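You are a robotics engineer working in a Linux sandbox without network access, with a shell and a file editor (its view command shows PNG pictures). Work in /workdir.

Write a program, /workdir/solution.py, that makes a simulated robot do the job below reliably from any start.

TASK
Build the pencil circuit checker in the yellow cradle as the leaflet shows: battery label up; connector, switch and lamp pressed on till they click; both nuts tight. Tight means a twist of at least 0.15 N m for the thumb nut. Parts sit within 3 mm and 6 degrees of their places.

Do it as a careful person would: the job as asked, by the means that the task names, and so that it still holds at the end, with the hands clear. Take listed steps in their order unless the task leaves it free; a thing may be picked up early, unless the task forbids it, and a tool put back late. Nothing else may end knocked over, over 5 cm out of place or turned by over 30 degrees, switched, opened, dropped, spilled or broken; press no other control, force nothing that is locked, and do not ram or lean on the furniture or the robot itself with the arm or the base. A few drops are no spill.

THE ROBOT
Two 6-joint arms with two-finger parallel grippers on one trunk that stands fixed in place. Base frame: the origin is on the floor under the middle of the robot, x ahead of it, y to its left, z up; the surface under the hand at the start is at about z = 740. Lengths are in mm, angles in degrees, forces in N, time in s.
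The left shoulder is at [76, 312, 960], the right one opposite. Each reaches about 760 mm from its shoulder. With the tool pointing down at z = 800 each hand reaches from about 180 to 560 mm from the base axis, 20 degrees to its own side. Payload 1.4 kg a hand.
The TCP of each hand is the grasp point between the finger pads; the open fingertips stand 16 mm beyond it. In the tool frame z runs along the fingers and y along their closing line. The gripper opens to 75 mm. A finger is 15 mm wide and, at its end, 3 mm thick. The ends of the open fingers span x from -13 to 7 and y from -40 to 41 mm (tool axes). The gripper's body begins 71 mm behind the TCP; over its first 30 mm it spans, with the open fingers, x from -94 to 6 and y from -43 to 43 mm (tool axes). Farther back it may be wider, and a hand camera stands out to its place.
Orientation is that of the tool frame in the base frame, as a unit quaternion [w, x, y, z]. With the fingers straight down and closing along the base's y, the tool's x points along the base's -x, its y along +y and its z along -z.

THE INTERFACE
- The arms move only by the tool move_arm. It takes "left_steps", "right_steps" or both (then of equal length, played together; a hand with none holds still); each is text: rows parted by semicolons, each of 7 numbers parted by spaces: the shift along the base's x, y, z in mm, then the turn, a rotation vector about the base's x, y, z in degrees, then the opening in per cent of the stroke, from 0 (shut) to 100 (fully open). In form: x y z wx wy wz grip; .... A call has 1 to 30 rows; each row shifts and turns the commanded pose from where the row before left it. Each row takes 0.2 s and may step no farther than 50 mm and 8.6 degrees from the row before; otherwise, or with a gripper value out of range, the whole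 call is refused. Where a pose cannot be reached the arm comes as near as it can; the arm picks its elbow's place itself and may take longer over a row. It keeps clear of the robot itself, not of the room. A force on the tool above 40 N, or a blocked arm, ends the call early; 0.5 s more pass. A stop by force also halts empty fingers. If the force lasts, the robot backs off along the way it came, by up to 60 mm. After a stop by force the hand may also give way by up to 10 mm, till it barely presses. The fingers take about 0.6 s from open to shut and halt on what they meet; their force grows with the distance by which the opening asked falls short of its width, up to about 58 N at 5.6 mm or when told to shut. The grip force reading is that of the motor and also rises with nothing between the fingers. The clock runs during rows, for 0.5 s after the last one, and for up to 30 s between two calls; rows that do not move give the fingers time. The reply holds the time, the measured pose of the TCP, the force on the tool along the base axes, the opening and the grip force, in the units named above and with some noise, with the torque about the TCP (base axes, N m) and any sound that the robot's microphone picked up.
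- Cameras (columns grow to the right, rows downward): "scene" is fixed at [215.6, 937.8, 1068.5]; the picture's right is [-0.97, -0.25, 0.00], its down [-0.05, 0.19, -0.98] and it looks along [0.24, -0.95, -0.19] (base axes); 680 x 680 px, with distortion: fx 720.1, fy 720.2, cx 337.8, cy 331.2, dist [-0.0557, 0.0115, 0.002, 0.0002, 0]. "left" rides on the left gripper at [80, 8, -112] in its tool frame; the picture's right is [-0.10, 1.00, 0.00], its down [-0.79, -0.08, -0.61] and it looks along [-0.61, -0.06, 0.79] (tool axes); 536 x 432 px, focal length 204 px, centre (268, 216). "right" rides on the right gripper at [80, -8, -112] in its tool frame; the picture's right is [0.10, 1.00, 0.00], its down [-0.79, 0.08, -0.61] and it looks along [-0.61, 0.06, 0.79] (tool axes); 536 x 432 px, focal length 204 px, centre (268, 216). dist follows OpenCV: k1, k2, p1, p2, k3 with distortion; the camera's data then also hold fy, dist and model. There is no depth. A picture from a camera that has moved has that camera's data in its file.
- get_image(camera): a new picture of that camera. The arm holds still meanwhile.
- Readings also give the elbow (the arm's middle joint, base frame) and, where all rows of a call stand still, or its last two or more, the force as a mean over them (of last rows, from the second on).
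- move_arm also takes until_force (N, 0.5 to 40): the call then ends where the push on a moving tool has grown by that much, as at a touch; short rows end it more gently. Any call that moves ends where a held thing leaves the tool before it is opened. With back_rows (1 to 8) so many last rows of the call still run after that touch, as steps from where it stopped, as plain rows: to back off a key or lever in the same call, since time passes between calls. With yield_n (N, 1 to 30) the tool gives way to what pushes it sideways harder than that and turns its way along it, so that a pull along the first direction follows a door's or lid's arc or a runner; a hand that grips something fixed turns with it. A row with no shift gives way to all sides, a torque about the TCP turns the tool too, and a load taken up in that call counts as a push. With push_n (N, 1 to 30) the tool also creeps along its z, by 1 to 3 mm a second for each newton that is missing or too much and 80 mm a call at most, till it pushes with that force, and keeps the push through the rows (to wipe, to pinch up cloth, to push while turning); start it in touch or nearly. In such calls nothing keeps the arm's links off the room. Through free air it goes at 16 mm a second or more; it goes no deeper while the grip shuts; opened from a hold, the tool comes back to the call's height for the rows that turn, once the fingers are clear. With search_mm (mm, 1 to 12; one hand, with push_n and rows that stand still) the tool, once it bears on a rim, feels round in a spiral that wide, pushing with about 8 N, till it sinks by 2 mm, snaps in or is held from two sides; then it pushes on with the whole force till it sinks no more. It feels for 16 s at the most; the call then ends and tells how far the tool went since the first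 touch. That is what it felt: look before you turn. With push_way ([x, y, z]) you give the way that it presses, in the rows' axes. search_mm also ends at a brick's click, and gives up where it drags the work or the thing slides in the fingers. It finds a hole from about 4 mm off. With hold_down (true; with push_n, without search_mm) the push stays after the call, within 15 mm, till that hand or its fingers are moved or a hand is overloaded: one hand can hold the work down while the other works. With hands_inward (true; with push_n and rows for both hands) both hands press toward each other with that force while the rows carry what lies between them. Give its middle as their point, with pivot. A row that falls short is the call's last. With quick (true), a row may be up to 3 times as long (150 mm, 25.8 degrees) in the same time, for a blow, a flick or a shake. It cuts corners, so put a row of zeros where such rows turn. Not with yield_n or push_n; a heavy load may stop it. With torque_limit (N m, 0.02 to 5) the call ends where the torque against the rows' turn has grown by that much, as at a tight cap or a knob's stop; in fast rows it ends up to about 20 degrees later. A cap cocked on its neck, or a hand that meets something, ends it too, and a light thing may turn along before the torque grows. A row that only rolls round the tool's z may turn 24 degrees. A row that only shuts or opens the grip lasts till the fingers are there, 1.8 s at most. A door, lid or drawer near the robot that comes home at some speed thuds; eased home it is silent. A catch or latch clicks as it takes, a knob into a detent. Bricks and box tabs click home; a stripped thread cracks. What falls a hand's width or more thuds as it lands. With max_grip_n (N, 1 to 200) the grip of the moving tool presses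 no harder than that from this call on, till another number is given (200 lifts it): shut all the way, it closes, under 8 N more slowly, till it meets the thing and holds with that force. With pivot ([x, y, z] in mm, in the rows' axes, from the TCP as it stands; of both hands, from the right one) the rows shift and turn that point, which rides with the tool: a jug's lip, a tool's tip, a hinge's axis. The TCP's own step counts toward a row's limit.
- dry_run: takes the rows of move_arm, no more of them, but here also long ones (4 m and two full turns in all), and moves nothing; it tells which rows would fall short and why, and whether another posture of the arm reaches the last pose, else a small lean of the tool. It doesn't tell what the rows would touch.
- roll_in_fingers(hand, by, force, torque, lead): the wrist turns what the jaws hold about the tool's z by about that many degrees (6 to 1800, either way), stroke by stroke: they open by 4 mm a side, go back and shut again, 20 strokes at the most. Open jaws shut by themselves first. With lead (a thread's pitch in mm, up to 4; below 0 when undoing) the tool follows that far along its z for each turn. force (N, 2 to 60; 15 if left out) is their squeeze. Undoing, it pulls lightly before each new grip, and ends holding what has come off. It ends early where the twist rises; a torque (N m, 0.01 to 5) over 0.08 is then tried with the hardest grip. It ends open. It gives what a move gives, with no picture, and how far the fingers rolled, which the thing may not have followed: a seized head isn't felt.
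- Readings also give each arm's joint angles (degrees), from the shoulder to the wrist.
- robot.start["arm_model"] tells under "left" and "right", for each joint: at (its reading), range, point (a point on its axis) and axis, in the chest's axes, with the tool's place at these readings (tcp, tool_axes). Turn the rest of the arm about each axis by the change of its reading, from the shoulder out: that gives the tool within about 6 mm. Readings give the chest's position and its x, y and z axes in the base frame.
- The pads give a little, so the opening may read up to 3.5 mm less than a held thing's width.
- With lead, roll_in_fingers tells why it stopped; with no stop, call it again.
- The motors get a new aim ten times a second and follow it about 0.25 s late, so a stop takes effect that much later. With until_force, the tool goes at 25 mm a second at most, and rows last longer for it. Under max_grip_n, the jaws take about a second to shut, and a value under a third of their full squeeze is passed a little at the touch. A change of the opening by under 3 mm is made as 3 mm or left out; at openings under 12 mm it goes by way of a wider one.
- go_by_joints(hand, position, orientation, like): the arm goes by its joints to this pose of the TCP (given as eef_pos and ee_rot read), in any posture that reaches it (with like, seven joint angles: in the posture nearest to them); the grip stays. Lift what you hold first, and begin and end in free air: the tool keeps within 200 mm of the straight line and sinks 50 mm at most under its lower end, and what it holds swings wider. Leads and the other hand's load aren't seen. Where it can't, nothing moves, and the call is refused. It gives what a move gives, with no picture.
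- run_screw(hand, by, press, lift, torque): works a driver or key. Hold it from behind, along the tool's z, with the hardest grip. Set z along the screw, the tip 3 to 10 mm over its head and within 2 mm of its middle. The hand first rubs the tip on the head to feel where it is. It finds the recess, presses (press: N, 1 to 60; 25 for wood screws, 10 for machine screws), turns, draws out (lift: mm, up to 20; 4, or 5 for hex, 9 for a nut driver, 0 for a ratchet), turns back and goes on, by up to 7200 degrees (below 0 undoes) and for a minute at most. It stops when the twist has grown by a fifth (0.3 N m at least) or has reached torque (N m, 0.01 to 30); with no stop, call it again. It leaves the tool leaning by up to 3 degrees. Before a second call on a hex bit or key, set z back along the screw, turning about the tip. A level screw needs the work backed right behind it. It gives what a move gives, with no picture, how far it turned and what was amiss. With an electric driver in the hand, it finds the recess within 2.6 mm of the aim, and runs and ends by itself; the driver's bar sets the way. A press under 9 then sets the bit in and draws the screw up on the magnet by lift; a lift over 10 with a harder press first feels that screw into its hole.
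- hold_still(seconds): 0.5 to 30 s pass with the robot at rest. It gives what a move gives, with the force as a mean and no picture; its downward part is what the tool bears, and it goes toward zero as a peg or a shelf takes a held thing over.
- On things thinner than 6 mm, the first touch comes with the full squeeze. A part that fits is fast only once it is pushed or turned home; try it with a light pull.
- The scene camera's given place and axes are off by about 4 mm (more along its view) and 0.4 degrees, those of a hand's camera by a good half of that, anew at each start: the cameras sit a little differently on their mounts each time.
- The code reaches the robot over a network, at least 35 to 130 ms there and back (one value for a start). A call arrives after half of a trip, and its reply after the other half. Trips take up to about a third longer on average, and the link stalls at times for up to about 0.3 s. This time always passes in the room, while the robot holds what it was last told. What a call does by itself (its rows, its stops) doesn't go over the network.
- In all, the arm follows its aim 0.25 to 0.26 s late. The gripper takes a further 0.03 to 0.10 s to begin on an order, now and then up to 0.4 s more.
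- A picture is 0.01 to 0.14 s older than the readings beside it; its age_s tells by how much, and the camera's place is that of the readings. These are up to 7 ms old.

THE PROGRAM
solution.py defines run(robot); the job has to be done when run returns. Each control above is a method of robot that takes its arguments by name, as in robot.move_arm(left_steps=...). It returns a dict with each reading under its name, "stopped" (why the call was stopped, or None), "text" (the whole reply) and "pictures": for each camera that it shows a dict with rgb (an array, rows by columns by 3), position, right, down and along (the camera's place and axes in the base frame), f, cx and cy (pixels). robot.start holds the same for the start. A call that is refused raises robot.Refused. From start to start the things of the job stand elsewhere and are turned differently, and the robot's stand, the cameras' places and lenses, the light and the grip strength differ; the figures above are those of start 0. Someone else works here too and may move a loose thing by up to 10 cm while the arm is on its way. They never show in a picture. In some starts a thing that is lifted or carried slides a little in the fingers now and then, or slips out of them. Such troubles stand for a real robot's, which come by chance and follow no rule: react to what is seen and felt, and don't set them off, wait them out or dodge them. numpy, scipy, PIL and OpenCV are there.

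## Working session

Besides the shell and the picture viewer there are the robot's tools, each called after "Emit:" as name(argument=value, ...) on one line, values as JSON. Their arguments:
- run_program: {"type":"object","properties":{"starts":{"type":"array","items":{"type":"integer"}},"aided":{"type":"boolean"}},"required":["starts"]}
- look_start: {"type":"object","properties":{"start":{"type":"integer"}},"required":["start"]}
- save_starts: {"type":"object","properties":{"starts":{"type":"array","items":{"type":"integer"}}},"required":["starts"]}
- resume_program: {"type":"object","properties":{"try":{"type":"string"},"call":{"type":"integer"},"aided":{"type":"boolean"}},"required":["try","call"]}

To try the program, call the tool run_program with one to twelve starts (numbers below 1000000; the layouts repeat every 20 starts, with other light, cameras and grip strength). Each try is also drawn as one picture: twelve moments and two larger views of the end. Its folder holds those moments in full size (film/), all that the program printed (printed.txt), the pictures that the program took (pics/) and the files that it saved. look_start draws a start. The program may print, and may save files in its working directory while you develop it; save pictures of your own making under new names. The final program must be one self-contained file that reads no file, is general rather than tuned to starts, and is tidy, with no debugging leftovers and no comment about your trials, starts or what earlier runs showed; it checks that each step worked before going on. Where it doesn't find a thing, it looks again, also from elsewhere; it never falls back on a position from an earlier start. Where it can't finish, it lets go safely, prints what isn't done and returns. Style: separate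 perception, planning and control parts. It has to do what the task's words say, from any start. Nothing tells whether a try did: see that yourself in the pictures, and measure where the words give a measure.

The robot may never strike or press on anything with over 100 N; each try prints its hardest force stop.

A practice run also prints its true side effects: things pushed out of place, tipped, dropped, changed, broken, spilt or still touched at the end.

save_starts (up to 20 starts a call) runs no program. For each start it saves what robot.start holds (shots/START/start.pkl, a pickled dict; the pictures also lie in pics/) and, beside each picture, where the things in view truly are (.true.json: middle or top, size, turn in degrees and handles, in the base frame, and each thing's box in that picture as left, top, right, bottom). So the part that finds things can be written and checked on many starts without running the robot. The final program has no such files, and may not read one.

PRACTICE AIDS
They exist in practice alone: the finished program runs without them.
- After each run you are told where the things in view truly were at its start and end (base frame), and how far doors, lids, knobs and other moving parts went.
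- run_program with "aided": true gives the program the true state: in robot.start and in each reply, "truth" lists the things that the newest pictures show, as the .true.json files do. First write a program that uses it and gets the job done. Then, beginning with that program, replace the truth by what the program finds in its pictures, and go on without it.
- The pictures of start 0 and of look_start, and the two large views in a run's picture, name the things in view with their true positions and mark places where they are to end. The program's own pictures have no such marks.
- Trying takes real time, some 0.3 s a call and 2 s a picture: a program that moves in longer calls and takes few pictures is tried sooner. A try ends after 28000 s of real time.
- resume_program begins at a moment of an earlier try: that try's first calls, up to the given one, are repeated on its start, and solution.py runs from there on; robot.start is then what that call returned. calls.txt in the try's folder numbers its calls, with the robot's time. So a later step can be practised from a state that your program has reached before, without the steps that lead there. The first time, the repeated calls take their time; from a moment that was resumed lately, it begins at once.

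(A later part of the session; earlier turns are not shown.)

```bash
cd /workdir; ls; wc -l src/*; grep -n "STEP\|CAUGHT\|FITTED\|NOT REG\|^[a-z]" runs/027_start287/trace.txt | cut -c1-200 | head -80
```

```text
__pycache__
build.sh
dev
final.sh
pics
runs
shots
solution.py
src
start0
tab.py
tr.sh
trace.txt
v
   142 src/a_geom.py
   199 src/b_models.py
   173 src/c_view.py
   168 src/d_mat.py
   279 src/e_find.py
   105 src/e_world.py
   130 src/f_arm.py
   324 src/g_plan.py
   216 src/h_hand.py
   573 src/i_job.py
  2309 total
4:bearings right True [0. 0. 0.] [  79.39   -7.56 -113.26] [33.81 36.46 84.01 54.85 91.41 18.57]
20:bearings left True [0. 0. 0.] [  78.17    8.18 -112.45] [45.17 57.26 47.42 70.46 91.58 22.01]
51:STEP battery
102:  FITTED battery [ 0.24 -0.3   0.    0.    0.   -0.12] False
104:STEP connector
113:STEP connector
187:  FITTED connector [-2.11 -0.19  0.    0.    0.    0.2 ] False
189:STEP connector
225:STEP right pencil
352:  FITTED right pencil [ 0.45  0.24  0.    0.    0.   -0.03] False
354:STEP left pencil
403:  FITTED left pencil [ 0.27  0.11  0.    0.    0.   -0.11] False
405:STEP far clamp bar
479:  FITTED far clamp bar [-0.18  0.87  0.    0.    0.    0.39] False
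481:STEP near clamp bar
551:  FITTED near clamp bar [ 0.59 -0.35  0.    0.    0.    0.12] False
553:STEP near thumb nut
597:  FITTED near thumb nut [ 0.83 -0.06  0.    0.    0.    0.  ] False
599:STEP near thumb nut
690:STEP far thumb nut
748:  FITTED far thumb nut [ 0.61 -0.63  0.    0.    0.    0.  ] False
750:STEP far thumb nut
1025:far thumb nut: it does not get tight
1032:STEP battery
1055:STEP battery
1058:battery: no hand can take it
1065:STEP battery
1079:battery: right hand out of reach, approached as far as the arm can
1086:STEP battery
1090:battery: right hand out of reach, approached as far as the arm can
1097:STEP battery
1101:battery: right hand out of reach, approached as far as the arm can
1108:STEP battery
1112:battery: right hand out of reach, approached as far as the arm can
1119:STEP battery
1123:battery: right hand out of reach, approached as far as the arm can
1130:STEP battery
1134:battery: right hand out of reach, approached as far as the arm can
1141:STEP battery
1145:battery: right hand out of reach, approached as far as the arm can
1152:STEP battery
1156:battery: right hand out of reach, approached as far as the arm can
1163:STEP battery
1167:battery: right hand out of reach, approached as far as the arm can
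```

```bash
cd /workdir; cat src/i_job.py
```

```text
# ======================================================================================
# Control: looking around
# ======================================================================================


class Scout:
    """Takes the hands' cameras to where they can see, and keeps the bench up to date."""

    def __init__(self, hands, bench, planner):
        self.hands, self.bench, self.planner = hands, bench, planner

    def look_at(self, place, distance, swings=(0,), hands=None):
        """Views of a place from so many degrees round it, as far as a hand can get them."""
        views = []
        for swing in swings:
            if vantage := self.planner.vantage(np.array(place, float), distance, swing, hands):
                hand, tool = vantage
                hand.travel(tool, FULL_OPENING)
                views.append(hand.look())
        return views

    def glimpses(self, pictures):
        """Rough places of the cradle in the base frame: from the pictures at hand, then from new ones."""
        def sight(picture):
            return sight_cradle(View(picture), TABLE_IN_BASE - TABLE_LEVEL)

        yield max((sight(pictures[hand.side]) for hand in self.hands), key=lambda sighting: sighting[1])[0]
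        yield sight(pictures["scene"])[0]
        for hand in self.hands:
            hand.travel(hand.calibration.base @ pointing_down((380, 0, 980), 0, 20))
            yield sight(hand.photograph())[0]

    def get_bearings(self, hand, middle):
        """Tries to tie a hand's readings to the mat, given roughly where the cradle is in the base frame."""
        for back, height in ((50, 105), (80, 130), (20, 90)):
            hand.calibration = Calibration(hand.kinematics, pose(CRADLE_MIDDLE - middle))
            hand.tool = hand.calibration.true_pose(hand.angles)
            hand.travel(self.planner.lookout(hand, back, height), FULL_OPENING)
            shots = [(hand.photograph(), hand.opening)]
            hand.set_opening(30)
            shots.append((hand.photograph(), hand.opening))
            hand.mount = measure_mount(shots, nominal_mount(hand.side))
            view = View(shots[0][0], hand.tool @ hand.mount)
            register(view)
            view.screens = gripper_bodies(view.camera @ inv(hand.mount), FULL_OPENING)
            miscount = cradle_shift(view) if view.registered else None
            note('bearings', hand.side, view.registered, miscount, hand.mount[:3, 3], hand.angles)  #D
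            if miscount is not None:
                hand.tool = shifted(view.camera, -miscount) @ inv(hand.mount)
                hand.calibration.learn(hand.angles, hand.tool)
                self.bench.base = hand.calibration.stand
                return True
        return False

    def sweep(self, hand, swing=0):
        """Views of the half of the board on a hand's side."""
        side, views = np.sign(hand.shoulder[1]), []
        for x, y in ((-70, 30), (-70, 160), (-70, 280), (85, 280), (85, 160), (85, 30)):
            with contextlib.suppress(Trouble):
                views += self.look_at((x, side * y, 0), 225, [swing], [hand])
        return views

    def survey(self, pictures):
        """Finds the mat with each hand, and the parts on it."""
        middles, views = self.glimpses(pictures), []
        for hand in reversed(self.hands):
            for middle in middles:
                with contextlib.suppress(Trouble):
                    if middle is not None and self.get_bearings(hand, middle):
                        break
            else:
                raise Trouble("the cradle and the mat could not be made out")
            known = np.r_[apply(inv(self.bench.base), CRADLE_MIDDLE)[:2], middle[2]]
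            middles = itertools.chain([known], self.glimpses(pictures))
            views += self.sweep(hand)
        self.bench.discover(views, 1.05)

    def examine(self, thing):
        """Finds a doubtful thing anew from close by."""
        if views := self.look_at(thing.place, 170, (35, 0, -35)):
            self.bench.forget(thing)
            self.bench.discover(views, 0.9, leaning=True, hints=[thing])
        confirmed = {other for other in self.bench.loose if norm(other.place - thing.place) < 20}
        self.bench.doubtful -= confirmed
        self.bench.examined |= confirmed
        if not confirmed:
            self.bench.mirages.append(thing)

    def search(self, kind):
        """Looks for a missing part: where it was last seen first, then all over the board."""
        def found(views, leaning):
            self.bench.discover(views, 0.9 if leaning else 1.05, leaning)
            return any(thing.kind is kind for thing in self.bench.loose)

        for swing in (30, -30):
            place = self.bench.last_seen.get(kind)
            if place is not None and found(self.look_at(place * (1, 1, 0), 210, (swing, 0, -swing)), True):
                return
            for hand in sorted(self.hands, key=lambda hand: hand.parked):
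                if found(self.sweep(hand, swing), swing < 0):
                    return
        self.bench.mirages.clear()
        raise Trouble(f"no {kind.name} is to be found")

    def inspect(self):
        """Strikes off the fitted parts that two looks at the cradle do not show."""
        gone = self.bench.fitted
        for swing in (0, 40):
            gone = self.bench.vanished(gone, self.look_at(CRADLE_MIDDLE, 180, [swing])) if gone else []
        for thing in gone:
            self.bench.forget(thing)


# ======================================================================================
# Control: handling the parts
# ======================================================================================

TIGHT = 0.35            # N m, by the motors' reading
RUNNING_GRIP = 12.0     # N; a nut that has come home slips in so light a grip
SNAPPING_GRIP = 45.0
PINCH_OPENING = 65.0    # just fits between the cradle's posts, which guide the fingers
SNAPPED_SPAN = 57.2     # the opening with battery and connector home in that grip
FULL_GRIP = 200.0
NUT_OPENING = 33.0
FREE_IN_JAWS = np.array([1, 0, 1, 0, 1, 0])     # the shifts and turns that closing jaws do not set right
PINS_IN = 3.0           # a plug that is less than this above its place sticks in its holes
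PINS_OUT = ((12.5, 5.7), (20, PINS_IN))         # one that stays so far above it under such a push is beside them


class Fitter:
    """The skills of a hand, each guided by its camera."""

    def __init__(self, bench, planner):
        self.bench, self.planner = bench, planner

    def recheck(self, thing, view, least_merit):
        """Brings a loose thing's pose up to date; it is trouble if it is not where it was."""
        _, colouring, support, seen = rated(thing, [view], self.bench.scenery(thing))
        note('   recheck', step_between(thing.frame, seen.frame)[[0, 1, 5]], '%.2f %.2f' % (support, colouring))  #D
        if colouring + support < least_merit:
            self.bench.forget(thing)
            raise Trouble(f"the {thing.kind.name} is not where it was")
        thing.frame = seen.frame

    def reach_round(self, hand, thing, grip):
        """Brings the open fingers down round a loose thing."""
        for attempt in range(6):
            hand.move(thing.frame @ grip.tool, touching=True)
            self.recheck(thing, hand.look(), 0.6)
            miss = step_between(hand.tool, thing.frame @ grip.tool)
            note('   at grip', miss)  #D
            if norm(miss[:3] @ hand.tool[:3, :3] * (1, 0.7, 1)) < 1.3 + 0.3 * attempt:
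                return
            if miss[2] < (-4.5 if attempt else -7.5):
                break
            hand.aim = moved(hand.aim, -0.6 * miss)
        self.bench.doubtful.add(thing)
        raise Trouble(f"the fingers do not get down round the {thing.kind.name}")

    def pick(self, thing, transfer):
        hand, grip = transfer.hand, transfer.grip
        thing.frame = transfer.source
        above = corners_of([thing.body])[:, 2].max() - thing.place[2] + 9
        hand.travel(raised(thing.frame @ grip.tool, above + 18), transfer.opening)
        view = hand.look()
        self.recheck(thing, view, 0.9)
        if self.bench.belies(view, thing):
            raise Trouble(f"the {thing.kind.name} lies otherwise than it seemed")
        hand.approach(raised(thing.frame @ grip.tool, above))
        self.recheck(thing, hand.look(), 0.75)
        self.reach_round(hand, thing, grip)
        self.bench.forget(thing)
        between_jaws = inv(hand.tool) @ thing.frame
        hand.set_opening(max(grip.width - 8, 0), pace=3, max_grip_n=FULL_GRIP)
        if not hand.spans(grip.width):
            crosswise = Thing(thing.kind, moved(thing.frame, np.array([0, 0, 0, 0, 0, 90])))
            if hand.spans(np.ptp(corners_of([crosswise.body]) @ (thing.frame @ grip.tool)[:3, 1])):
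                self.bench.loose.append(crosswise)
                self.bench.examined.add(crosswise)
            raise Trouble(f"the fingers missed the {thing.kind.name}")
        self.measure_hold(hand, thing, grip, between_jaws)

    def measure_hold(self, hand, thing, grip, between_jaws):
        """Finds a thing in the closed jaws.  If the arm gave as they shut, it may have stayed or gone along."""
        view, bodies, fits = hand.look(), self.bench.scenery(), []
        for held, doubt in ((inv(hand.tool) @ thing.frame, 0.0), (between_jaws, 0.03)):
            askew = step_between(inv(grip.tool), held)
            squared = Thing(thing.kind, hand.tool @ moved(inv(grip.tool), askew * FREE_IN_JAWS))
            seen, support = refine(squared, [view], bodies, sliding(3, twist_in_jaws(thing.kind)))
            fits.append((support - doubt - 0.04 * norm(seen.place - squared.place), seen))
            note('   hold', askew[:3], '%.2f %.2f' % (support, fits[-1][0]), seen.place)  #D
        seen = max(fits, key=lambda fit: fit[0])[1]
        if thing.kind is PENCIL:
            seen = flush(seen, view, bodies)
        hand.held = Thing(thing.kind, inv(hand.tool) @ seen.frame)
        note('   gripped', step_between(inv(grip.tool), hand.held.frame), 'before', askew)  #D

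    def watch(self, hand, seat=None):
        """The pose of the held thing, or of the empty tool, from a new picture.  A seat is measured too."""
        view = hand.look()
        if not hand.held:
            return hand.tool
        thing = Thing(hand.held.kind, hand.load)
        seen = refine_held(thing, view, self.bench.scenery(), hand.tool[:3, :3])
        slide = step_between(thing.frame, seen.frame)
        note('   watch', seen.place, 'in hand', slide)  #D
        if slide[2] > -1.2 and norm(slide[:3]) < 2.5 and norm(slide[3:]) < 2:
            seen.frame = moved(thing.frame, slide * (0.3, 0.3, 0.15, 0.3, 0.3, 0.3))
        hand.held.frame = inv(hand.tool) @ seen.frame
        if seat:
            others = self.bench.things(seat) + [seen.body]
            found = refine(seat, [view], others, sliding(0.3, 1.2), reaches=(2, 1.5))[0]
            seat.frame = moved(seat.frame, 0.6 * step_between(seat.frame, found.frame))
            note('   seat', found.place, '%.2f' % yaw_of(found.frame))  #D
        return seen.frame

    def carry(self, hand, target, seat=None):
        hand.travel(hand.placing(target))
        self.watch(hand, seat)
        self.bench.base = hand.calibration.stand

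    def line_up(self, hand, seat, place):
        """Brings the held thing, in free air, to a pose in the frame of its seat."""
        for attempt in range(5):
            hand.approach(hand.placing(seat.frame @ place), 0.5 if attempt else 0.8)
            miss = step_between(self.watch(hand, seat), seat.frame @ place)
            note('   line up', miss)  #D
            if norm(miss[:2]) < 0.45 + 0.1 * attempt and abs(miss[2]) < 1.5 and norm(miss[3:]) < 1.5:
                return
        if norm(miss[:2]) > 3 or abs(miss[2]) > 6:
            raise Trouble("the hand does not come to rest where it should")

    def sink(self, hand, target, height, lead, lag):
        """Lowers the held thing to a pose from so far above it, aiming off by a lead against its drift.

        Returns None, or the height at which it stuck, having stayed behind by more than the lag.
        """
        bias, corners = np.r_[lead, 0, 0, 0], hand.held.kind.corners if hand.held else np.zeros((1, 3))
        for level in np.linspace(height, -1, int((height + 1) / 5.5) + 2)[1:]:
            wanted = raised(target, level)
            for lower in (functools.partial(hand.move, pace=3.0, touching=True), hand.tap):
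                lower(hand.placing(moved(wanted, bias)))
                seen = self.watch(hand)
                miss, above = step_between(seen, wanted), apply(seen - wanted, corners)[:, 2].max()
                note('   lowered', '%.1f' % level, miss, '%.1f' % above)  #D
                if above < lag:
                    break
            if above >= lag or norm(miss[:2]) > 5:
                return max(level + above, 0.0)
            bias += 0.4 * miss * (1, 1, 0, 1, 1, 1)
        return None if norm(miss[:2]) < 1.4 or (hand.held and hand.held.kind in ON_STUDS) else 0.0

    def insert(self, hand, seat, place, entry, tries=10, finish=lambda: True):
        """Lowers the held thing to a pose on its seat and finishes there; when either fails, it lifts and gropes."""
        snags, lead = [], np.zeros(3)
        while len(snags) < tries:
            spot = shifted(place, likeliest_shift(apply(seat.frame, place[:3, 3]), snags) @ seat.frame[:3, :3])
            aim = shifted(spot, lead @ seat.frame[:3, :3])
            if snags:
                hand.move(hand.placing(raised(seat.frame @ aim, entry + 3)), touching=True)
            self.line_up(hand, seat, raised(aim, entry + 2.5))
            stuck = self.sink(hand, seat.frame @ spot, entry + 2.5, lead, min(3.2 + 0.2 * len(snags), 4.4))
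            if stuck is None and finish():
                return
            entry = entry if stuck is None else stuck
            snags.append(hand.load[:3, 3])
            lead = np.clip(lead + 0.5 * (apply(seat.frame, spot[:3, 3]) - snags[-1]), -2, 2) * (1, 1, 0)
            note('  CAUGHT at', stuck and round(stuck, 1), 'spot', (spot - place)[:2, 3], 'landed', (snags[-1] - apply(seat.frame, place[:3, 3]))[:2], 'lead', lead[:2])  #D
        raise Snag("it keeps catching on the way down")

    def press(self, hand, goal, way, most):
        """Pushes the held thing toward its goal, harder and harder, and tells how far short of it it stays."""
        target, bias = hand.placing(goal), np.zeros(6)
        for force in np.arange(2.5, most + 1, 2.5):
            home = hand.clicked
            hand.lean(moved(target, bias), force * way)
            sighted = hand.look().registered
            miss = step_between(hand.load, goal)
            note('   press', force, miss)  #D
            short = miss[:3] @ way
            blocked = any(force >= enough and short > gap for enough, gap in PINS_OUT)
            if home or blocked or (hand.held.kind is PENCIL and short < 0.5):
                break
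            miss[:3] -= short * way
            bias += 0.6 * miss * sighted
        if hand.held.kind is not PENCIL:
            hand.move(shifted(target, way * ((hand.tool - target)[:3, 3] @ way)), touching=True)
            self.watch(hand)
        return short

    def let_go(self, hand):
        if hand.held:
            self.bench.last_seen[hand.held.kind] = hand.load[:3, 3]
        hand.release(self.planner.release_opening(hand) if hand.gripping else hand.asked_opening)
        hand.move(raised(hand.tool, 30))

    def lay_down(self, hand, destination):
        """Puts the held thing on the mat or on a rest."""
        rests = (rest for rest in self.bench.rests if norm((rest.place - destination[:3, 3])[:2]) < 12)
        seat = next(rests, Thing(CRADLE, pose()))
        place = inv(seat.frame) @ destination
        self.carry(hand, raised(destination, 22))
        with contextlib.suppress(Snag):
            self.insert(hand, seat, place, 9, tries=3)
        self.let_go(hand)

    def fit(self, hand, step, turn):
        """Puts the held part, so turned, in its place, and sees that it has stayed there."""
        seat, part = step.seat, step.part
        goal = inv(seat.frame) @ pose(step.goal[:3, 3], turn)
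        start, entry = shifted(goal, step.rest), step.entry - step.rest[2]

        def push_home():
            short = self.press(hand, seat.frame @ goal, -unit(step.rest), step.push) if step.push else 0.0
            return part.kind not in PLUGS or hand.clicked or short < PINS_IN

        self.carry(hand, raised(seat.frame @ start, entry + 12), seat)
        hand.clicked = False
        try:
            self.insert(hand, seat, start, entry, finish=push_home)
        except Trouble:
            if not (hand.gripping and step.admits(hand.load) and (hand.clicked or part.kind is NUT)):
                raise       # unless the part has taken hold, and would lift the cradle with it
        due = seat.frame @ (goal if step.push else start)
        part.frame = pose((*hand.load[:2, 3], due[2, 3]), due[:3, :3])
        self.let_go(hand)
        view = hand.look()
        self.bench.fitted.append(part)
        for thing in [seat] * (seat.kind is BATTERY) + [part] * (part.kind not in (NUT, *PLUGS)):
            thing.frame = refine(thing, [view], self.bench.scenery(thing))[0].frame
        note('  FITTED', step.name, step_between(due, part.frame), hand.clicked)  #D
        snapped = hand.clicked and part.kind in (CONNECTOR, *PLUGS)
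        if not snapped and (self.bench.vanished([part], [view]) or not step.admits(part.frame)):
            self.bench.forget(part)
            raise Trouble("it has not stayed in its place")
        step.fast = snapped

    def squeeze(self):
        """Presses battery and connector together between the fingers, and tells whether they went home."""
        cradle = self.bench.cradle
        pinch = self.planner.pinch(apply(cradle.frame, BETWEEN_POSTS))
        if not pinch:
            raise Trouble("no hand can squeeze it on")
        hand, tool = pinch
        hand.travel(raised(tool, 32), FULL_OPENING)
        hand.look()
        hand.set_opening(PINCH_OPENING)
        note('  pinch', hand.side, tool[:3, 2], tool[:3, 0])  #D
        hand.clicked = False
        with contextlib.suppress(Trouble):
            self.insert(hand, cradle, inv(cradle.frame) @ tool, 13.5, tries=1)
            hand.send([STILL] * 4, 0, touching=True, max_grip_n=SNAPPING_GRIP)
        span = hand.opening
        hand.release(PINCH_OPENING - 3)
        hand.move(raised(hand.tool, 30))
        return hand.clicked or abs(span - SNAPPED_SPAN) < 0.7

    def square_up(self, step):
        """Takes the connector by its ends where it stands, and sets it against the terminals again."""
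        step.part.frame = step.seat.frame @ CONNECTOR_AT_BATTERY
        if transfer := self.planner.straight_in(step.part, step):
            hand, grip, tool = transfer.hand, transfer.grip, transfer.source @ transfer.grip.tool
            hand.travel(raised(tool, 32), transfer.opening)
            hand.look()
            self.line_up(hand, step.seat, inv(step.seat.frame) @ raised(tool, 15))
            hand.move(tool, touching=True)
            hand.set_opening(grip.width - 8, pace=3, max_grip_n=FULL_GRIP)
            if hand.spans(grip.width):
                hand.held = Thing(CONNECTOR, inv(grip.tool))
                self.press(hand, step.goal, -unit(step.rest), step.push)
            self.let_go(hand)

    def snap_on(self, step):
        """Gets the connector to click home by a squeeze, as the board would slide away from a push."""
        battery, connector = step.seat, step.part
        for attempt in range(5):
            if attempt:
                self.square_up(step)
            battery.frame = self.bench.cradle.frame @ BATTERY_AT_WALL
            if self.squeeze():
                connector.frame = battery.frame @ CONNECTOR_ON_BATTERY
                return
        self.bench.reject(connector)
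        raise Trouble("it does not click home")

    def straddle(self, hand, nut, grip):
        """Centres the open fingers on a nut on its stud, and measures how high it sits."""
        for _ in range(3):
            seen = refine(nut, [hand.look()], self.bench.scenery(nut), np.eye(6)[:, 2:3] * 2)[0]
            nut.frame = moved(nut.frame, 0.6 * step_between(nut.frame, seen.frame))
            miss = step_between(hand.tool, pose(nut.place) @ grip)
            note('   straddle %.1f' % seen.place[2], miss)  #D
            if norm(miss[:3]) < 2.0:
                return
            hand.move(pose(nut.place) @ grip, heed=0.5)

    @staticmethod
    def spin(hand, path):
        """Runs a nut down in a light grip, and tells whether it met resistance."""
        hand.send([STILL] * 2, 0, touching=True, max_grip_n=RUNNING_GRIP)
        return hand.move(*path, turn=25.5, quick=True, touching=True, torque_limit=0.1)

    @staticmethod
    def wrench(hand, path):
        """Turns a nut bit by bit in a hard grip, and tells whether it got tight."""
        hand.send([STILL] * 2, 0, touching=True, max_grip_n=FULL_GRIP)
        twists = [0.0, 0.0]
        for tool in path:
            hand.move(tool, touching=True)
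            twists.append(hand.torque[2])
            if np.mean(twists[-3:]) > TIGHT:
                return True
        return False

    def tighten(self, nut, goal):
        """Screws a nut down its stud, stroke by stroke, till it is tight."""
        nut.frame = pose((*goal[:2, 3], nut.place[2]))
        strokes = self.planner.strokes(nut)
        if not strokes:
            raise Trouble("no hand can turn it")
        hand, grip, sweep = strokes
        pace = min(24.0, 3.5 / max(norm(grip[:2, 2]), 0.01))
        angles = np.linspace(0, sweep, int(sweep / pace) + 2)
        note('  strokes', hand.side, grip[:3, 2], sweep)  #D

        def at(angle, lead=THREAD_PITCH):
            return raised(pose(nut.place, (0, 0, -angle)), -lead * angle / 360) @ grip

        hand.travel(raised(at(0), 18), NUT_OPENING)
        hand.look()
        hand.move(at(0))
        home = False
        for _ in range(int(3600 / sweep)):
            self.straddle(hand, nut, grip)
            if home and self.wrench(hand, map(at, np.arange(3, min(sweep, 75), 3))):
                hand.release(NUT_OPENING)
                hand.move(raised(hand.tool, 25))
                return
            home = not home and self.spin(hand, map(at, angles[1:])) and nut.place[2] < goal[2, 3] + 2.5
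            reached = np.argmin([norm(rot_vector(inv(at(angle)) @ hand.tool)) for angle in angles])
            nut.frame = raised(nut.frame, -THREAD_PITCH * angles[reached] / 360)
            hand.release(NUT_OPENING)
            hand.move(*(at(angle, 0) for angle in angles[reached::-1]), turn=25.5, quick=True, heed=0.5)
        raise Trouble("it does not get tight")


# ======================================================================================
# Control: the job
# ======================================================================================

MOST_EFFORTS = 12


class Job:
    def __init__(self, robot):
        self.hands = left, right = Hand(robot, "left"), Hand(robot, "right")
        left.partner, right.partner = right, left
        self.bench = Bench()
        self.planner = Planner(self.hands, self.bench)
        self.scout = Scout(self.hands, self.bench, self.planner)
        self.fitter = Fitter(self.bench, self.planner)
        self.steps = leaflet(self.bench.cradle)
        self.transfer = None

    def undone(self):
        return [step for step in self.steps
                if step.part not in self.bench.fitted or (step.part.kind in (CONNECTOR, NUT) and not step.fast)]

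    def carry_out(self, thing, transfer, step):
        """Takes a part, and fits it or lays it down to be taken anew."""
        self.transfer = transfer
        self.fitter.pick(thing, transfer)
        if transfer.final:
            self.fitter.fit(transfer.hand, step, transfer.destination[:3, :3])
        else:
            self.fitter.lay_down(transfer.hand, transfer.destination)
            self.bench.discover(self.scout.look_at(transfer.destination[:3, 3], 190, hands=[transfer.hand]), 1.05)

    def adopt(self, thing, step):
        """Counts a part as fitted that has been found lying in its place."""
        self.bench.forget(thing)
        self.bench.fitted.append(step.part)
        step.part.frame, step.fast = thing.frame, False

    def clear_room(self):
        """Moves the parts away that the pencils would come to lie over."""
        room = Obstacles([(PENCIL_ROOM, self.bench.cradle.frame)])

        def in_the_way(thing):
            return thing.kind is not PENCIL and thing in self.bench.loose and room.clearance([thing.body], 1) < 1

        for thing in filter(in_the_way, list(self.bench.doubtful)):
            self.scout.examine(thing)
        for thing in filter(in_the_way, list(self.bench.loose)):
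            step = next(step for step in self.undone() if step.part.kind is thing.kind)
            if transfer := self.planner.by_way_of_mat(thing, step):
                self.carry_out(thing, transfer, step)

    def fetch(self, step):
        """Does the next thing that brings a step's part nearer to its place."""
        kind = step.part.kind
        if kind is PENCIL:
            self.clear_room()
        if not any(thing.kind is kind for thing in self.bench.loose):
            self.scout.search(kind)
        things = [thing for thing in self.bench.loose if thing.kind is kind]
        for plan, thing in itertools.product((self.planner.straight_in, self.planner.by_way_of_mat), things):
            if thing in self.bench.doubtful:
                return self.scout.examine(thing)
            if kind not in PLUGS and thing is not self.bench.misfit and step.admits(thing.frame):
                return self.adopt(thing, step)
            if transfer := plan(thing, step):
                return self.carry_out(thing, transfer, step)
        for thing in things:
            self.bench.distrust(thing)
        raise Trouble("no hand can take it")

    def advance(self, step):
        if step.part not in self.bench.fitted:
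            return self.fetch(step)
        if step.part.kind is NUT:
            self.fitter.tighten(step.part, step.goal)
        else:
            self.fitter.snap_on(step)
        step.fast = True

    def recover(self):
        """Frees the working hand, putting back what it still holds, and sees what is left in the cradle."""
        for hand in self.hands:
            if not hand.parked:
                hand.failures.append(hand.tool)
            for place in [self.planner.refuge(hand), self.transfer.source] if hand.held else []:
                with contextlib.suppress(Trouble):
                    if place is not None and hand.held and hand.gripping:
                        self.fitter.lay_down(hand, place)
            if hand.held or hand.touching:
                with contextlib.suppress(Trouble):
                    self.fitter.let_go(hand)
        with contextlib.suppress(Trouble):
            self.scout.inspect()

    def build(self):
        efforts = collections.Counter()
        while undone := self.undone():
            step = undone[0]
            efforts[step] += 1
            if efforts[step] > MOST_EFFORTS:
                raise Trouble(f"the {step.name} could not be fitted")
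            note('STEP', step.name)  #D
            try:
                self.advance(step)
                if not self.undone():
                    self.scout.inspect()
            except Trouble as trouble:
                print(f"{step.name}: {trouble}")
                self.recover()

    def withdraw(self):
        for hand in self.hands:
            with contextlib.suppress(Trouble):
                hand.park()


def run(robot):
    job = Job(robot)
    try:
        job.scout.survey(robot.start["pictures"])
        job.build()
        print("The circuit checker is built.")
    except Trouble as trouble:
        print(f"Stopped: {trouble}.  Not done:", ", ".join(step.name for step in job.undone()))
    job.withdraw()
```

```bash
cd /workdir; sed -n 690,830p runs/027_start287/trace.txt | cut -c1-210
```

```text
STEP far thumb nut
  plan thumb nut True 14.8 ('right', 'open 35/22', array([ 0.  , -1.66, 12.59]), 'pick z,x', array([-0.1 ,  0.09, -0.99]), array([-0.73,  0.67,  0.13]), 'put', array([49.61,  0.  , 47.3 ]), array([0., 0., 1.]),
  #382 t=569/1162 r 30 [ -56.4  -51.8    3.6  -16.     2.8 -145. ] g35  F [3.1, 0.9, -1.1] T [0.0, 0.01, 0.02] w 35.5 0.0 
  #383 t=572/1165 r 10 [ -9.8  -9.4 -23.8  -3.8   1.9 -24.7] g35  F [-0.1, 0.7, 1.1] T [-0.01, 0.02, -0.01] w 35.5 0.1 
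  #384 look [-109.   -73.8   58. ] off [ 0.3 -0.1  0.1 -0.1 -0.2  0.2] 
   recheck [-0.14  0.14 -1.67] 0.68 0.97
  #385 t=574/1169 r 10 [ -0.2   1.8 -22.6  -0.   -0.1  -2.2] g35  F [0.0, -0.9, 1.1] T [0.02, 0.04, 0.01] w 35.5 0.1 
  #386 look [-109.4  -71.5   34.9] off [ 0.6 -1.1  0.9 -0.  -0.2 -0.2] 
   recheck [-0.08 -0.14 -2.61] 0.67 0.95
  #387 t=576/1172 r 3 [  0.   -0.7 -13.5  -0.4  -0.1  -2.2] g35  F [-1.3, -0.1, 0.5] T [0.01, 0.01, -0.02] w 35.5 0.1 
  #388 look [-110.4  -72.5   21.6] off [-0.7  0.5  0.4  0.  -0.1  0.3] 
   recheck [-0.    0.06  0.39] 0.63 0.96
   at grip [ 1.19  0.33  0.03  0.03 -0.14  0.12]
  #389 t=578/1176 r 8 [0. 0. 0. 0. 0. 0.] g14 {'max_grip_n': 200.0} F [-0.2, -0.02, -0.04] T [0.01, 0.01, -0.01] w 20.7 57.4 
  #390 look [-109.4  -72.4   21.3] off [-0.5  0.4  0.4 -0.1 -0.   0.2] 
   hold [ 0.08  0.3  -0.29] 0.60 0.58 [-110.22  -71.39    9.05]
   hold [-0.59  1.11 -0.11] 0.61 0.57 [-110.12  -71.48    8.78]
   gripped [-0.33  0.11 -0.34 -0.01 -0.04  0.05] before [-0.59  1.11 -0.11 -0.1  -0.07 -0.13]
  #391 t=583/1185 r 20 [160.6  71.2  50.7  -3.2  -1.  -28.2] g14  F [0.1, -0.3, 0.0] T [0.0, 0.01, -0.02] w 20.7 56.9 
  #392 look [48.1 -0.8 76.3] off [-1.8  0.3  0.  -0.1 -0.   0.1] 
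   watch [47.73  0.38 63.87] in hand [-0.11 -0.03 -0.13 -1.06 -0.3  -0.  ]
   seat [-0.07  0.05  0.  ] -0.41
  #393 t=586/1191 r 10 [  1.9  -0.5 -10.6   0.5  -0.   -0.5] g14  F [0.9, -0.2, 0.8] T [-0.02, 0.02, 0.01] w 20.7 57.0 
  #394 look [49.2 -0.7 66.2] off [-1.2  0.  -0.5 -0.2 -0.   0. ] 
   watch [48.98  0.65 53.86] in hand [-0.02 -0.01 -0.06 -0.89 -0.24  0.  ]
   seat [0.03 0.05 0.  ] -0.54
   line up [ 0.95 -0.98 -0.41  0.26  0.3   0.09]
  #395 t=588/1197 r 10 [ 0.8 -0.8 -0.3  0.3  0.2 -0. ] g14  F [1.2, 0.6, -0.3] T [-0.01, -0.01, -0.02] w 20.7 56.7 
  #396 look [50.6 -2.7 64.5] off [-0.6 -0.7 -0.1  0.   0.  -0.2] 
   watch [50.19 -1.35 52.19] in hand [-0.05 -0.01  0.   -1.07 -0.3   0.  ]
   seat [0.07 0.04 0.  ] -0.61
   line up [-0.21  0.92  1.32  0.39 -0.03 -0.16]
  #397 t=591/1202 r 10 [-0.   0.6  0.6  0.4 -0.  -0.1] g14  F [0.0, -1.3, 0.2] T [0.0, 0.0, 0.0] w 20.7 56.7 
  #398 look [50.5 -2.8 66.1] off [-0.  -0.4 -0.2 -0.  -0.1 -0. ] 
   watch [50.13 -1.35 53.74] in hand [-0.09 -0.02 -0.02 -0.59 -0.18  0.01]
   seat [0.09 0.03 0.  ] -0.64
   line up [-0.13  0.85 -0.26  0.07  0.21  0.08]
  #399 t=594/1207 r 10 [-0.3  0.4 -0.1  0.1  0.2 -0. ] g14  F [-0.3, 0.9, 0.1] T [0.0, -0.01, 0.02] w 20.7 57.6 
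  #400 look [50.1 -1.1 67.3] off [-0.4  0.2  0.2 -0.1 -0.   0. ] 
   watch [49.78  0.38 55.04] in hand [ 0.    0.    0.02 -0.84 -0.21 -0.02]
   seat [0.13 0.03 0.  ] -0.62
   line up [ 0.32 -0.88 -1.53  0.21  0.23 -0.  ]
  #401 t=596/1212 r 10 [ 0.3 -0.6 -0.9  0.2  0.1 -0.1] g14  F [0.6, 0.1, 1.6] T [0.02, 0.03, 0.0] w 20.7 56.9 
  #402 look [50.2 -1.5 65.3] off [-0.8  1.2 -0.1 -0.1 -0.1  0.1] 
   watch [49.85  0.03 53.05] in hand [ 0.01  0.    0.04 -0.73 -0.2  -0.01]
   seat [0.12 0.05 0.  ] -0.63
   line up [ 0.27 -0.53  0.48  0.4   0.21  0.06]
  #403 t=598/1216 r 3 [ 0.5 -0.7 -3.2  0.3  0.1 -0.1] g14  F [0.7, -0.3, 0.3] T [-0.04, 0.03, 0.01] w 20.7 57.1 
  #404 look [50.7 -2.4 61.3] off [-0.4 -0.1 -0.1 -0.1 -0.   0. ] 
   watch [50.35 -0.86 49.08] in hand [ 0.02  0.    0.06 -0.53 -0.15 -0.01]
   lowered 2.6 [-0.23  0.36  0.87  0.42  0.22  0.19] -0.8
  #405 t=599/1220 r 3 [-0.4  0.1 -3.7  0.3  0.2  0.1] g14  F [-4.1, -1.8, 1.0] T [-0.13, -0.17, -0.01] w 20.7 56.5 
  #406 look [51.1 -2.7 59. ] off [-0.6 -0.1  0.2 -0.1 -0.1  0. ] 
   watch [50.75 -1.13 46.68] in hand [ 0.03  0.01 -0.04 -0.62 -0.18  0.01]
   lowered -1.0 [-0.61  0.63 -0.41  0.42  0.02  0.14] 0.5
  #407 t=600/1223 r 2 [0. 0. 0. 0. 0. 0.] g34  F [-0.19, -0.16, 0.6] T [-0.06, -0.01, 0.02] w 33.5 0.0 
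  #408 t=602/1225 r 5 [ 1.2 -0.5 28.8 -0.2 -0.1 -0.2] g34  F [-0.3, 0.7, -1.5] T [-0.02, -0.02, 0.0] w 33.5 0.1 
  #409 look [52.4 -2.8 81.4] off [-1.4 -0.9 -1.6 -0.2  0.1 -0. ] 
  FITTED far thumb nut [ 0.61 -0.63  0.    0.    0.    0.  ] False
   weights thu 1.00/2156
STEP far thumb nut
  strokes right [ 0.07  0.25 -0.97] 95
  #410 t=609/1234 r 30 [ -6.8  -4.4  -3.4  18.7 -31.5 142.1] g33  F [-3.0, -1.4, -0.5] T [-0.01, -0.01, 0.02] w 33.5 0.2 
  #411 t=610/1235 r 5 [-0.2 -0.3 -0.6  0.4 -1.2  4.8] g33  F [-2.4, -1.56, -0.27] T [0.03, -0.03, 0.0] w 33.5 0.1 
  #412 look [ 61.4 -28.8  44.9] off [ 10.6 -24.2 -35.3  -4.3   7.1  -0.2] 
  #413 t=612/1238 r 5 [-11.6  25.3  12.1   3.9  -6.2   0.4] g33  F [-0.3, -0.5, -1.2] T [-0.04, 0.02, 0.0] w 33.5 0.1 
  #414 look [71.1 10.7 76.2] off [  1.8  -0.5 -14.5  -1.5   2.4  -0.2] 
   straddle 46.5 [-21.85 -14.54 -16.36  -2.11   2.47  -0.64]
  #415 t=614/1241 r 5 [-21.1 -14.2 -15.7  -2.6   3.2  -0.5] g33  F [1.5, 0.6, 0.0] T [0.01, -0.03, -0.04] w 33.5 0.1 
  #416 look [67.5  8.7 78.6] off [14.3 10.4  8.3  0.8 -1.3  0. ] 
   straddle 46.6 [-18.27 -12.57 -18.86  -1.64   2.81   0.03]
  #417 t=616/1244 r 5 [-17.3 -12.3 -15.9  -1.5   2.4   0. ] g33  F [1.2, 0.9, -0.8] T [0.0, 0.01, 0.02] w 33.5 0.1 
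  #418 look [51.6 -2.2 63.1] off [ 2.6  0.7  2.1  0.3 -0.4  0. ] 
   straddle 47.0 [-2.44 -1.62 -3.25 -0.13  0.61  0.02]
  #419 t=617/1246 r 2 [-1.3 -0.5 -1.4 -0.1  0.3  0. ] g33  F [-0.5, -1.3, 0.5] T [0.0, -0.01, 0.03] w 33.5 0.1 
  #420 t=620/1249 r 2 [0. 0. 0. 0. 0. 0.] g0 {'max_grip_n': 12.0} F [0.01, -0.16, 0.08] T [-0.01, 0.0, 0.03] w 0.0 44.7 
  #421 t=622/1251 r 9 [ -0.    5.1  -0.2 -10.   -4.2 -94.5] g0 {'quick': True, 'torque_limit': 0.1} F [-1.3, -1.9, -0.1] T [-0.01, -0.01, 0.02] w 0.0 44.3 
  #422 t=623/1253 r 2 [0. 0. 0. 0. 0. 0.] g33  F [-0.16, -0.56, 0.42] T [0.02, -0.03, 0.03] w 33.1 0.0 
  #423 t=626/1255 r 10 [ 1.4 -5.1  0.4  9.9  4.  94.4] g33 {'quick': True} F [-0.2, 0.2, 1.1] T [-0.01, -0.01, 0.0] w 33.1 0.1 
  #424 look [50.9 -2.9 62.1] off [ 1.4  1.6  1.6  0.2 -0.5  0.1] 
   straddle 47.0 [-1.69 -1.02 -2.32 -0.01  0.87  0.23]
  #425 t=627/1257 r 2 [-1.4 -1.2 -1.4 -0.1  0.6  0. ] g33  F [-2.2, -1.7, 0.6] T [-0.02, -0.07, -0.02] w 33.1 0.0 
  #426 look [48.8 -3.7 60.3] off [ 0.2  0.1  0.7  0.  -0.1  0.1] 
   straddle 47.1 [ 0.41 -0.17 -0.32 -0.04  0.27  0.23]
  #427 t=629/1261 r 2 [0. 0. 0. 0. 0. 0.] g0 {'max_grip_n': 12.0} F [-0.58, -0.3, 0.05] T [0.01, -0.04, -0.04] w 0.0 0.1 
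  #428 t=632/1264 r 9 [  0.2   5.2  -0.2 -10.4  -4.4 -94.2] g0 {'quick': True, 'torque_limit': 0.1} F [-1.8, -1.6, -0.3] T [0.02, -0.02, 0.01] w 0.0 0.1 
  #429 t=633/1265 r 2 [0. 0. 0. 0. 0. 0.] g33  F [-1.63, -1.12, 0.24] T [0.04, -0.02, 0.01] w 33.1 0.1 
  #430 t=636/1268 r 10 [ 1.1 -4.8  0.5 10.1  4.1 94.4] g33 {'quick': True} F [-1.4, -0.8, -0.3] T [0.02, 0.0, -0.03] w 33.1 0.0 
  #431 look [50.2 -4.1 60.7] off [ 1.2  0.8  0.6  0.1 -0.3  0.1] 
   straddle 47.0 [-0.97  0.23 -0.84 -0.    0.24  0.29]
  #432 t=638/1273 r 2 [0. 0. 0. 0. 0. 0.] g0 {'max_grip_n': 12.0} F [-0.29, -0.07, 0.21] T [-0.04, -0.04, -0.02] w 0.0 0.1 
  #433 t=640/1276 r 9 [ -1.1   5.   -0.6 -10.4  -4.2 -94.2] g0 {'quick': True, 'torque_limit': 0.1} F [-1.1, -0.8, 0.0] T [-0.03, 0.01, 0.01] w 0.0 0.1 
  #434 t=642/1277 r 2 [0. 0. 0. 0. 0. 0.] g33  F [-1.46, -1.41, 0.03] T [0.0, -0.03, 0.06] w 33.1 0.1 
  #435 t=644/1280 r 10 [ 1.1 -4.7  0.3 10.1  4.2 94.4] g33 {'quick': True} F [-1.7, -1.7, 0.1] T [-0.04, -0.03, -0.01] w 33.1 0.0 
  #436 look [50.3 -3.5 60.9] off [ 1.3  0.4  0.9 -0.  -0.3  0. ] 
   straddle 47.1 [-1.07 -0.4  -1.01 -0.03  0.26 -0.08]
  #437 t=647/1283 r 2 [0. 0. 0. 0. 0. 0.] g0 {'max_grip_n': 12.0} F [-0.09, 0.24, 0.23] T [0.01, 0.0, 0.01] w 0.0 11.1 
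  #438 t=650/1287 r 9 [ -1.2   4.7  -0.8 -10.4  -4.1 -94.4] g0 {'quick': True, 'torque_limit': 0.1} F [-2.4, -0.5, 0.3] T [0.03, 0.01, 0.02] w 0.0 11.1 
  #439 t=651/1288 r 2 [0. 0. 0. 0. 0. 0.] g33  F [-0.64, -0.42, 0.08] T [0.01, 0.02, 0.0] w 33.1 0.1 
  #440 t=653/1291 r 10 [ 0.9 -4.9  0.3 10.1  4.2 94.4] g33 {'quick': True} F [-0.7, -0.1, 0.0] T [0.03, -0.03, 0.0] w 33.1 0.0 
  #441 look [51.9 -4.1 61. ] off [ 1.5  0.1  0.9  0.  -0.3 -0.1] 
   straddle 46.7 [-2.65  0.24 -1.33  0.08  0.31  0.08]
  #442 t=654/1293 r 2 [-1.9  0.1 -0.8  0.   0.3  0.1] g33  F [0.6, 0.9, -0.8] T [0.01, 0.0, 0.02] w 33.1 0.0 
  #443 look [47.8 -6.2 57.2] off [ 0.6 -0.2  0.3 -0.  -0.1  0. ] 
   straddle 46.8 [ 1.41  2.37  2.51  0.33 -0.38  0.05]
  #444 t=656/1295 r 2 [ 0.8  1.4  1.3  0.2 -0.2  0. ] g33  F [0.8, 0.9, 0.1] T [0.01, 0.02, 0.01] w 33.1 0.1 
  #445 look [50.3 -3.9 59.7] off [ 0.7  0.   0.4  0.1 -0.1  0. ] 
   straddle 46.7 [-1.13 -0.01  0.05 -0.1  -0.03  0.01]
  #446 t=658/1298 r 2 [0. 0. 0. 0. 0. 0.] g0 {'max_grip_n': 12.0} F [-0.04, -0.08, 0.03] T [0.04, -0.01, 0.01] w 0.0 0.1 
  #447 t=660/1300 r 9 [ -0.8   5.1  -0.2 -10.4  -4.3 -94.3] g0 {'quick': True, 'torque_limit': 0.1} F [-2.7, -2.6, -0.5] T [0.02, -0.03, 0.06] w 0.0 0.1 
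  #448 t=662/1301 r 2 [0. 0. 0. 0. 0. 0.] g33  F [0.11, -0.32, -0.34] T [-0.01, -0.02, 0.01] w 33.1 0.0 
  #449 t=664/1304 r 10 [ 1.1 -5.3  0.2 10.1  4.2 94.4] g33 {'quick': True} F [-1.1, -0.9, 0.2] T [-0.02, 0.0, -0.01] w 33.1 0.1 
  #450 look [49.2 -1.5 60.2] off [ 0.8  0.9  0.8  0.  -0.3  0.1] 
   straddle 46.9 [ 0.01 -2.37 -0.57 -0.25  0.35  0.01]
  #451 t=666/1306 r 2 [-0.3 -1.5 -0.3 -0.1  0.3 -0. ] g33  F [0.6, 0.0, -0.1] T [-0.01, -0.01, -0.01] w 33.1 0.1 
  #452 look [48.1 -2.9 59. ] off [ 0.1  0.1 -0.1  0.1  0.   0. ] 
   straddle 46.8 [ 1.15 -0.96  0.75 -0.09  0.11  0.06]
  #453 t=668/1310 r 2 [0. 0. 0. 0. 0. 0.] g0 {'max_grip_n': 12.0} F [-0.11, 0.05, -0.16] T [-0.01, -0.02, 0.02] w 0.0 0.1 
  #454 t=671/1312 r 9 [  0.8   4.8   0.5 -10.3  -4.4 -94.3] g0 {'quick': True, 'torque_limit': 0.1} F [-0.5, -0.3, -0.5] T [0.04, -0.02, -0.01] w 0.0 0.2 
  #455 t=672/1313 r 2 [0. 0. 0. 0. 0. 0.] g33  F [-1.65, -0.69, -0.02] T [0.03, 0.02, -0.04] w 33.1 0.1 
  #456 t=674/1316 r 10 [ 0.8 -4.7  0.3 10.1  4.1 94.4] g33 {'quick': True} F [-2.3, 0.0, -0.7] T [0.0, -0.02, -0.03] w 33.1 0.0 
  #457 look [50.6 -4.2 61.4] off [ 1.2  0.6  1.3  0.1 -0.4  0. ] 
   straddle 46.6 [-1.43  0.38 -1.81 -0.08  0.19 -0.02]
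  #458 t=675/1318 r 2 [-1.3 -0.1 -1.3 -0.1  0.2 -0. ] g33  F [0.4, 0.6, 0.9] T [0.02, -0.02, -0.01] w 33.1 0.0 
  #459 look [49.6 -5.1 60.2] off [ 0.3  0.2  0.1  0.1 -0.  -0. ] 
   straddle 46.5 [-0.38  1.19 -0.64  0.06 -0.   -0.02]
  #460 t=678/1322 r 2 [0. 0. 0. 0. 0. 0.] g0 {'max_grip_n': 12.0} F [0.3, 0.15, 0.65] T [0.0, -0.01, -0.01] w 0.0 0.0 
  #461 t=680/1324 r 9 [ -0.3   5.7  -0.5 -10.4  -4.5 -94.4] g0 {'quick': True, 'torque_limit': 0.1} F [-0.5, -0.4, 0.0] T [0.04, -0.01, 0.0] w 0.0 0.1 
  #462 t=682/1326 r 2 [0. 0. 0. 0. 0. 0.] g33  F [-1.3, -1.31, 0.22] T [0.0, 0.02, -0.02] w 33.1 0.1 
  #463 t=684/1330 r 10 [ 0.9 -4.7  0.5 10.2  4.2 94.4] g33 {'quick': True} F [-0.6, -0.6, 0.5] T [-0.03, 0.0, -0.02] w 33.1 0.0 
  #464 look [49.6 -3.3 60.2] off [ 0.9  0.6  0.9  0.1 -0.2 -0.1] 
   straddle 46.5 [-0.41 -0.55 -0.83 -0.07  0.27 -0.22]
  #465 t=687/1333 r 2 [0. 0. 0. 0. 0. 0.] g0 {'max_grip_n': 12.0} F [-0.14, -0.11, 0.2] T [-0.01, 0.02, 0.03] w 0.8 0.0 
  #466 t=690/1336 r 9 [ -0.7   4.7  -0.7 -10.4  -4.2 -94.5] g0 {'quick': True, 'torque_limit': 0.1} F [0.0, -1.4, 0.4] T [0.02, 0.02, 0.03] w 0.8 0.0 
  #467 t=691/1337 r 2 [0. 0. 0. 0. 0. 0.] g33  F [-1.24, -1.09, 0.53] T [0.03, -0.02, 0.04] w 32.8 0.1 
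  #468 t=693/1340 r 10 [ 1.  -4.7  0.5 10.1  4.1 94.4] g33 {'quick': True} F [-2.8, -1.0, 0.2] T [-0.01, -0.01, 0.03] w 32.8 0.1 
  #469 look [50.1 -2.5 60. ] off [ 1.4  0.   1.2  0.1 -0.3  0. ] 
   straddle 46.3 [-0.92 -1.32 -0.76  0.04  0.26  0.09]
  #470 t=696/1343 r 2 [0. 0. 0. 0. 0. 0.] g0 {'max_grip_n': 12.0} F [-0.11, 0.0, -0.05] T [0.01, -0.01, 0.04] w 0.0 0.1 
  #471 t=698/1346 r 9 [ -0.9   4.6  -0.7 -10.3  -4.2 -94.3] g0 {'quick': True, 'torque_limit': 0.1} F [-0.9, -1.6, 0.6] T [0.01, 0.0, 0.0] w 0.0 0.1 
  #472 t=699/1347 r 2 [0. 0. 0. 0. 0. 0.] g33  F [-1.35, -1.07, 0.08] T [-0.04, -0.03, 0.05] w 33.1 0.1 
```

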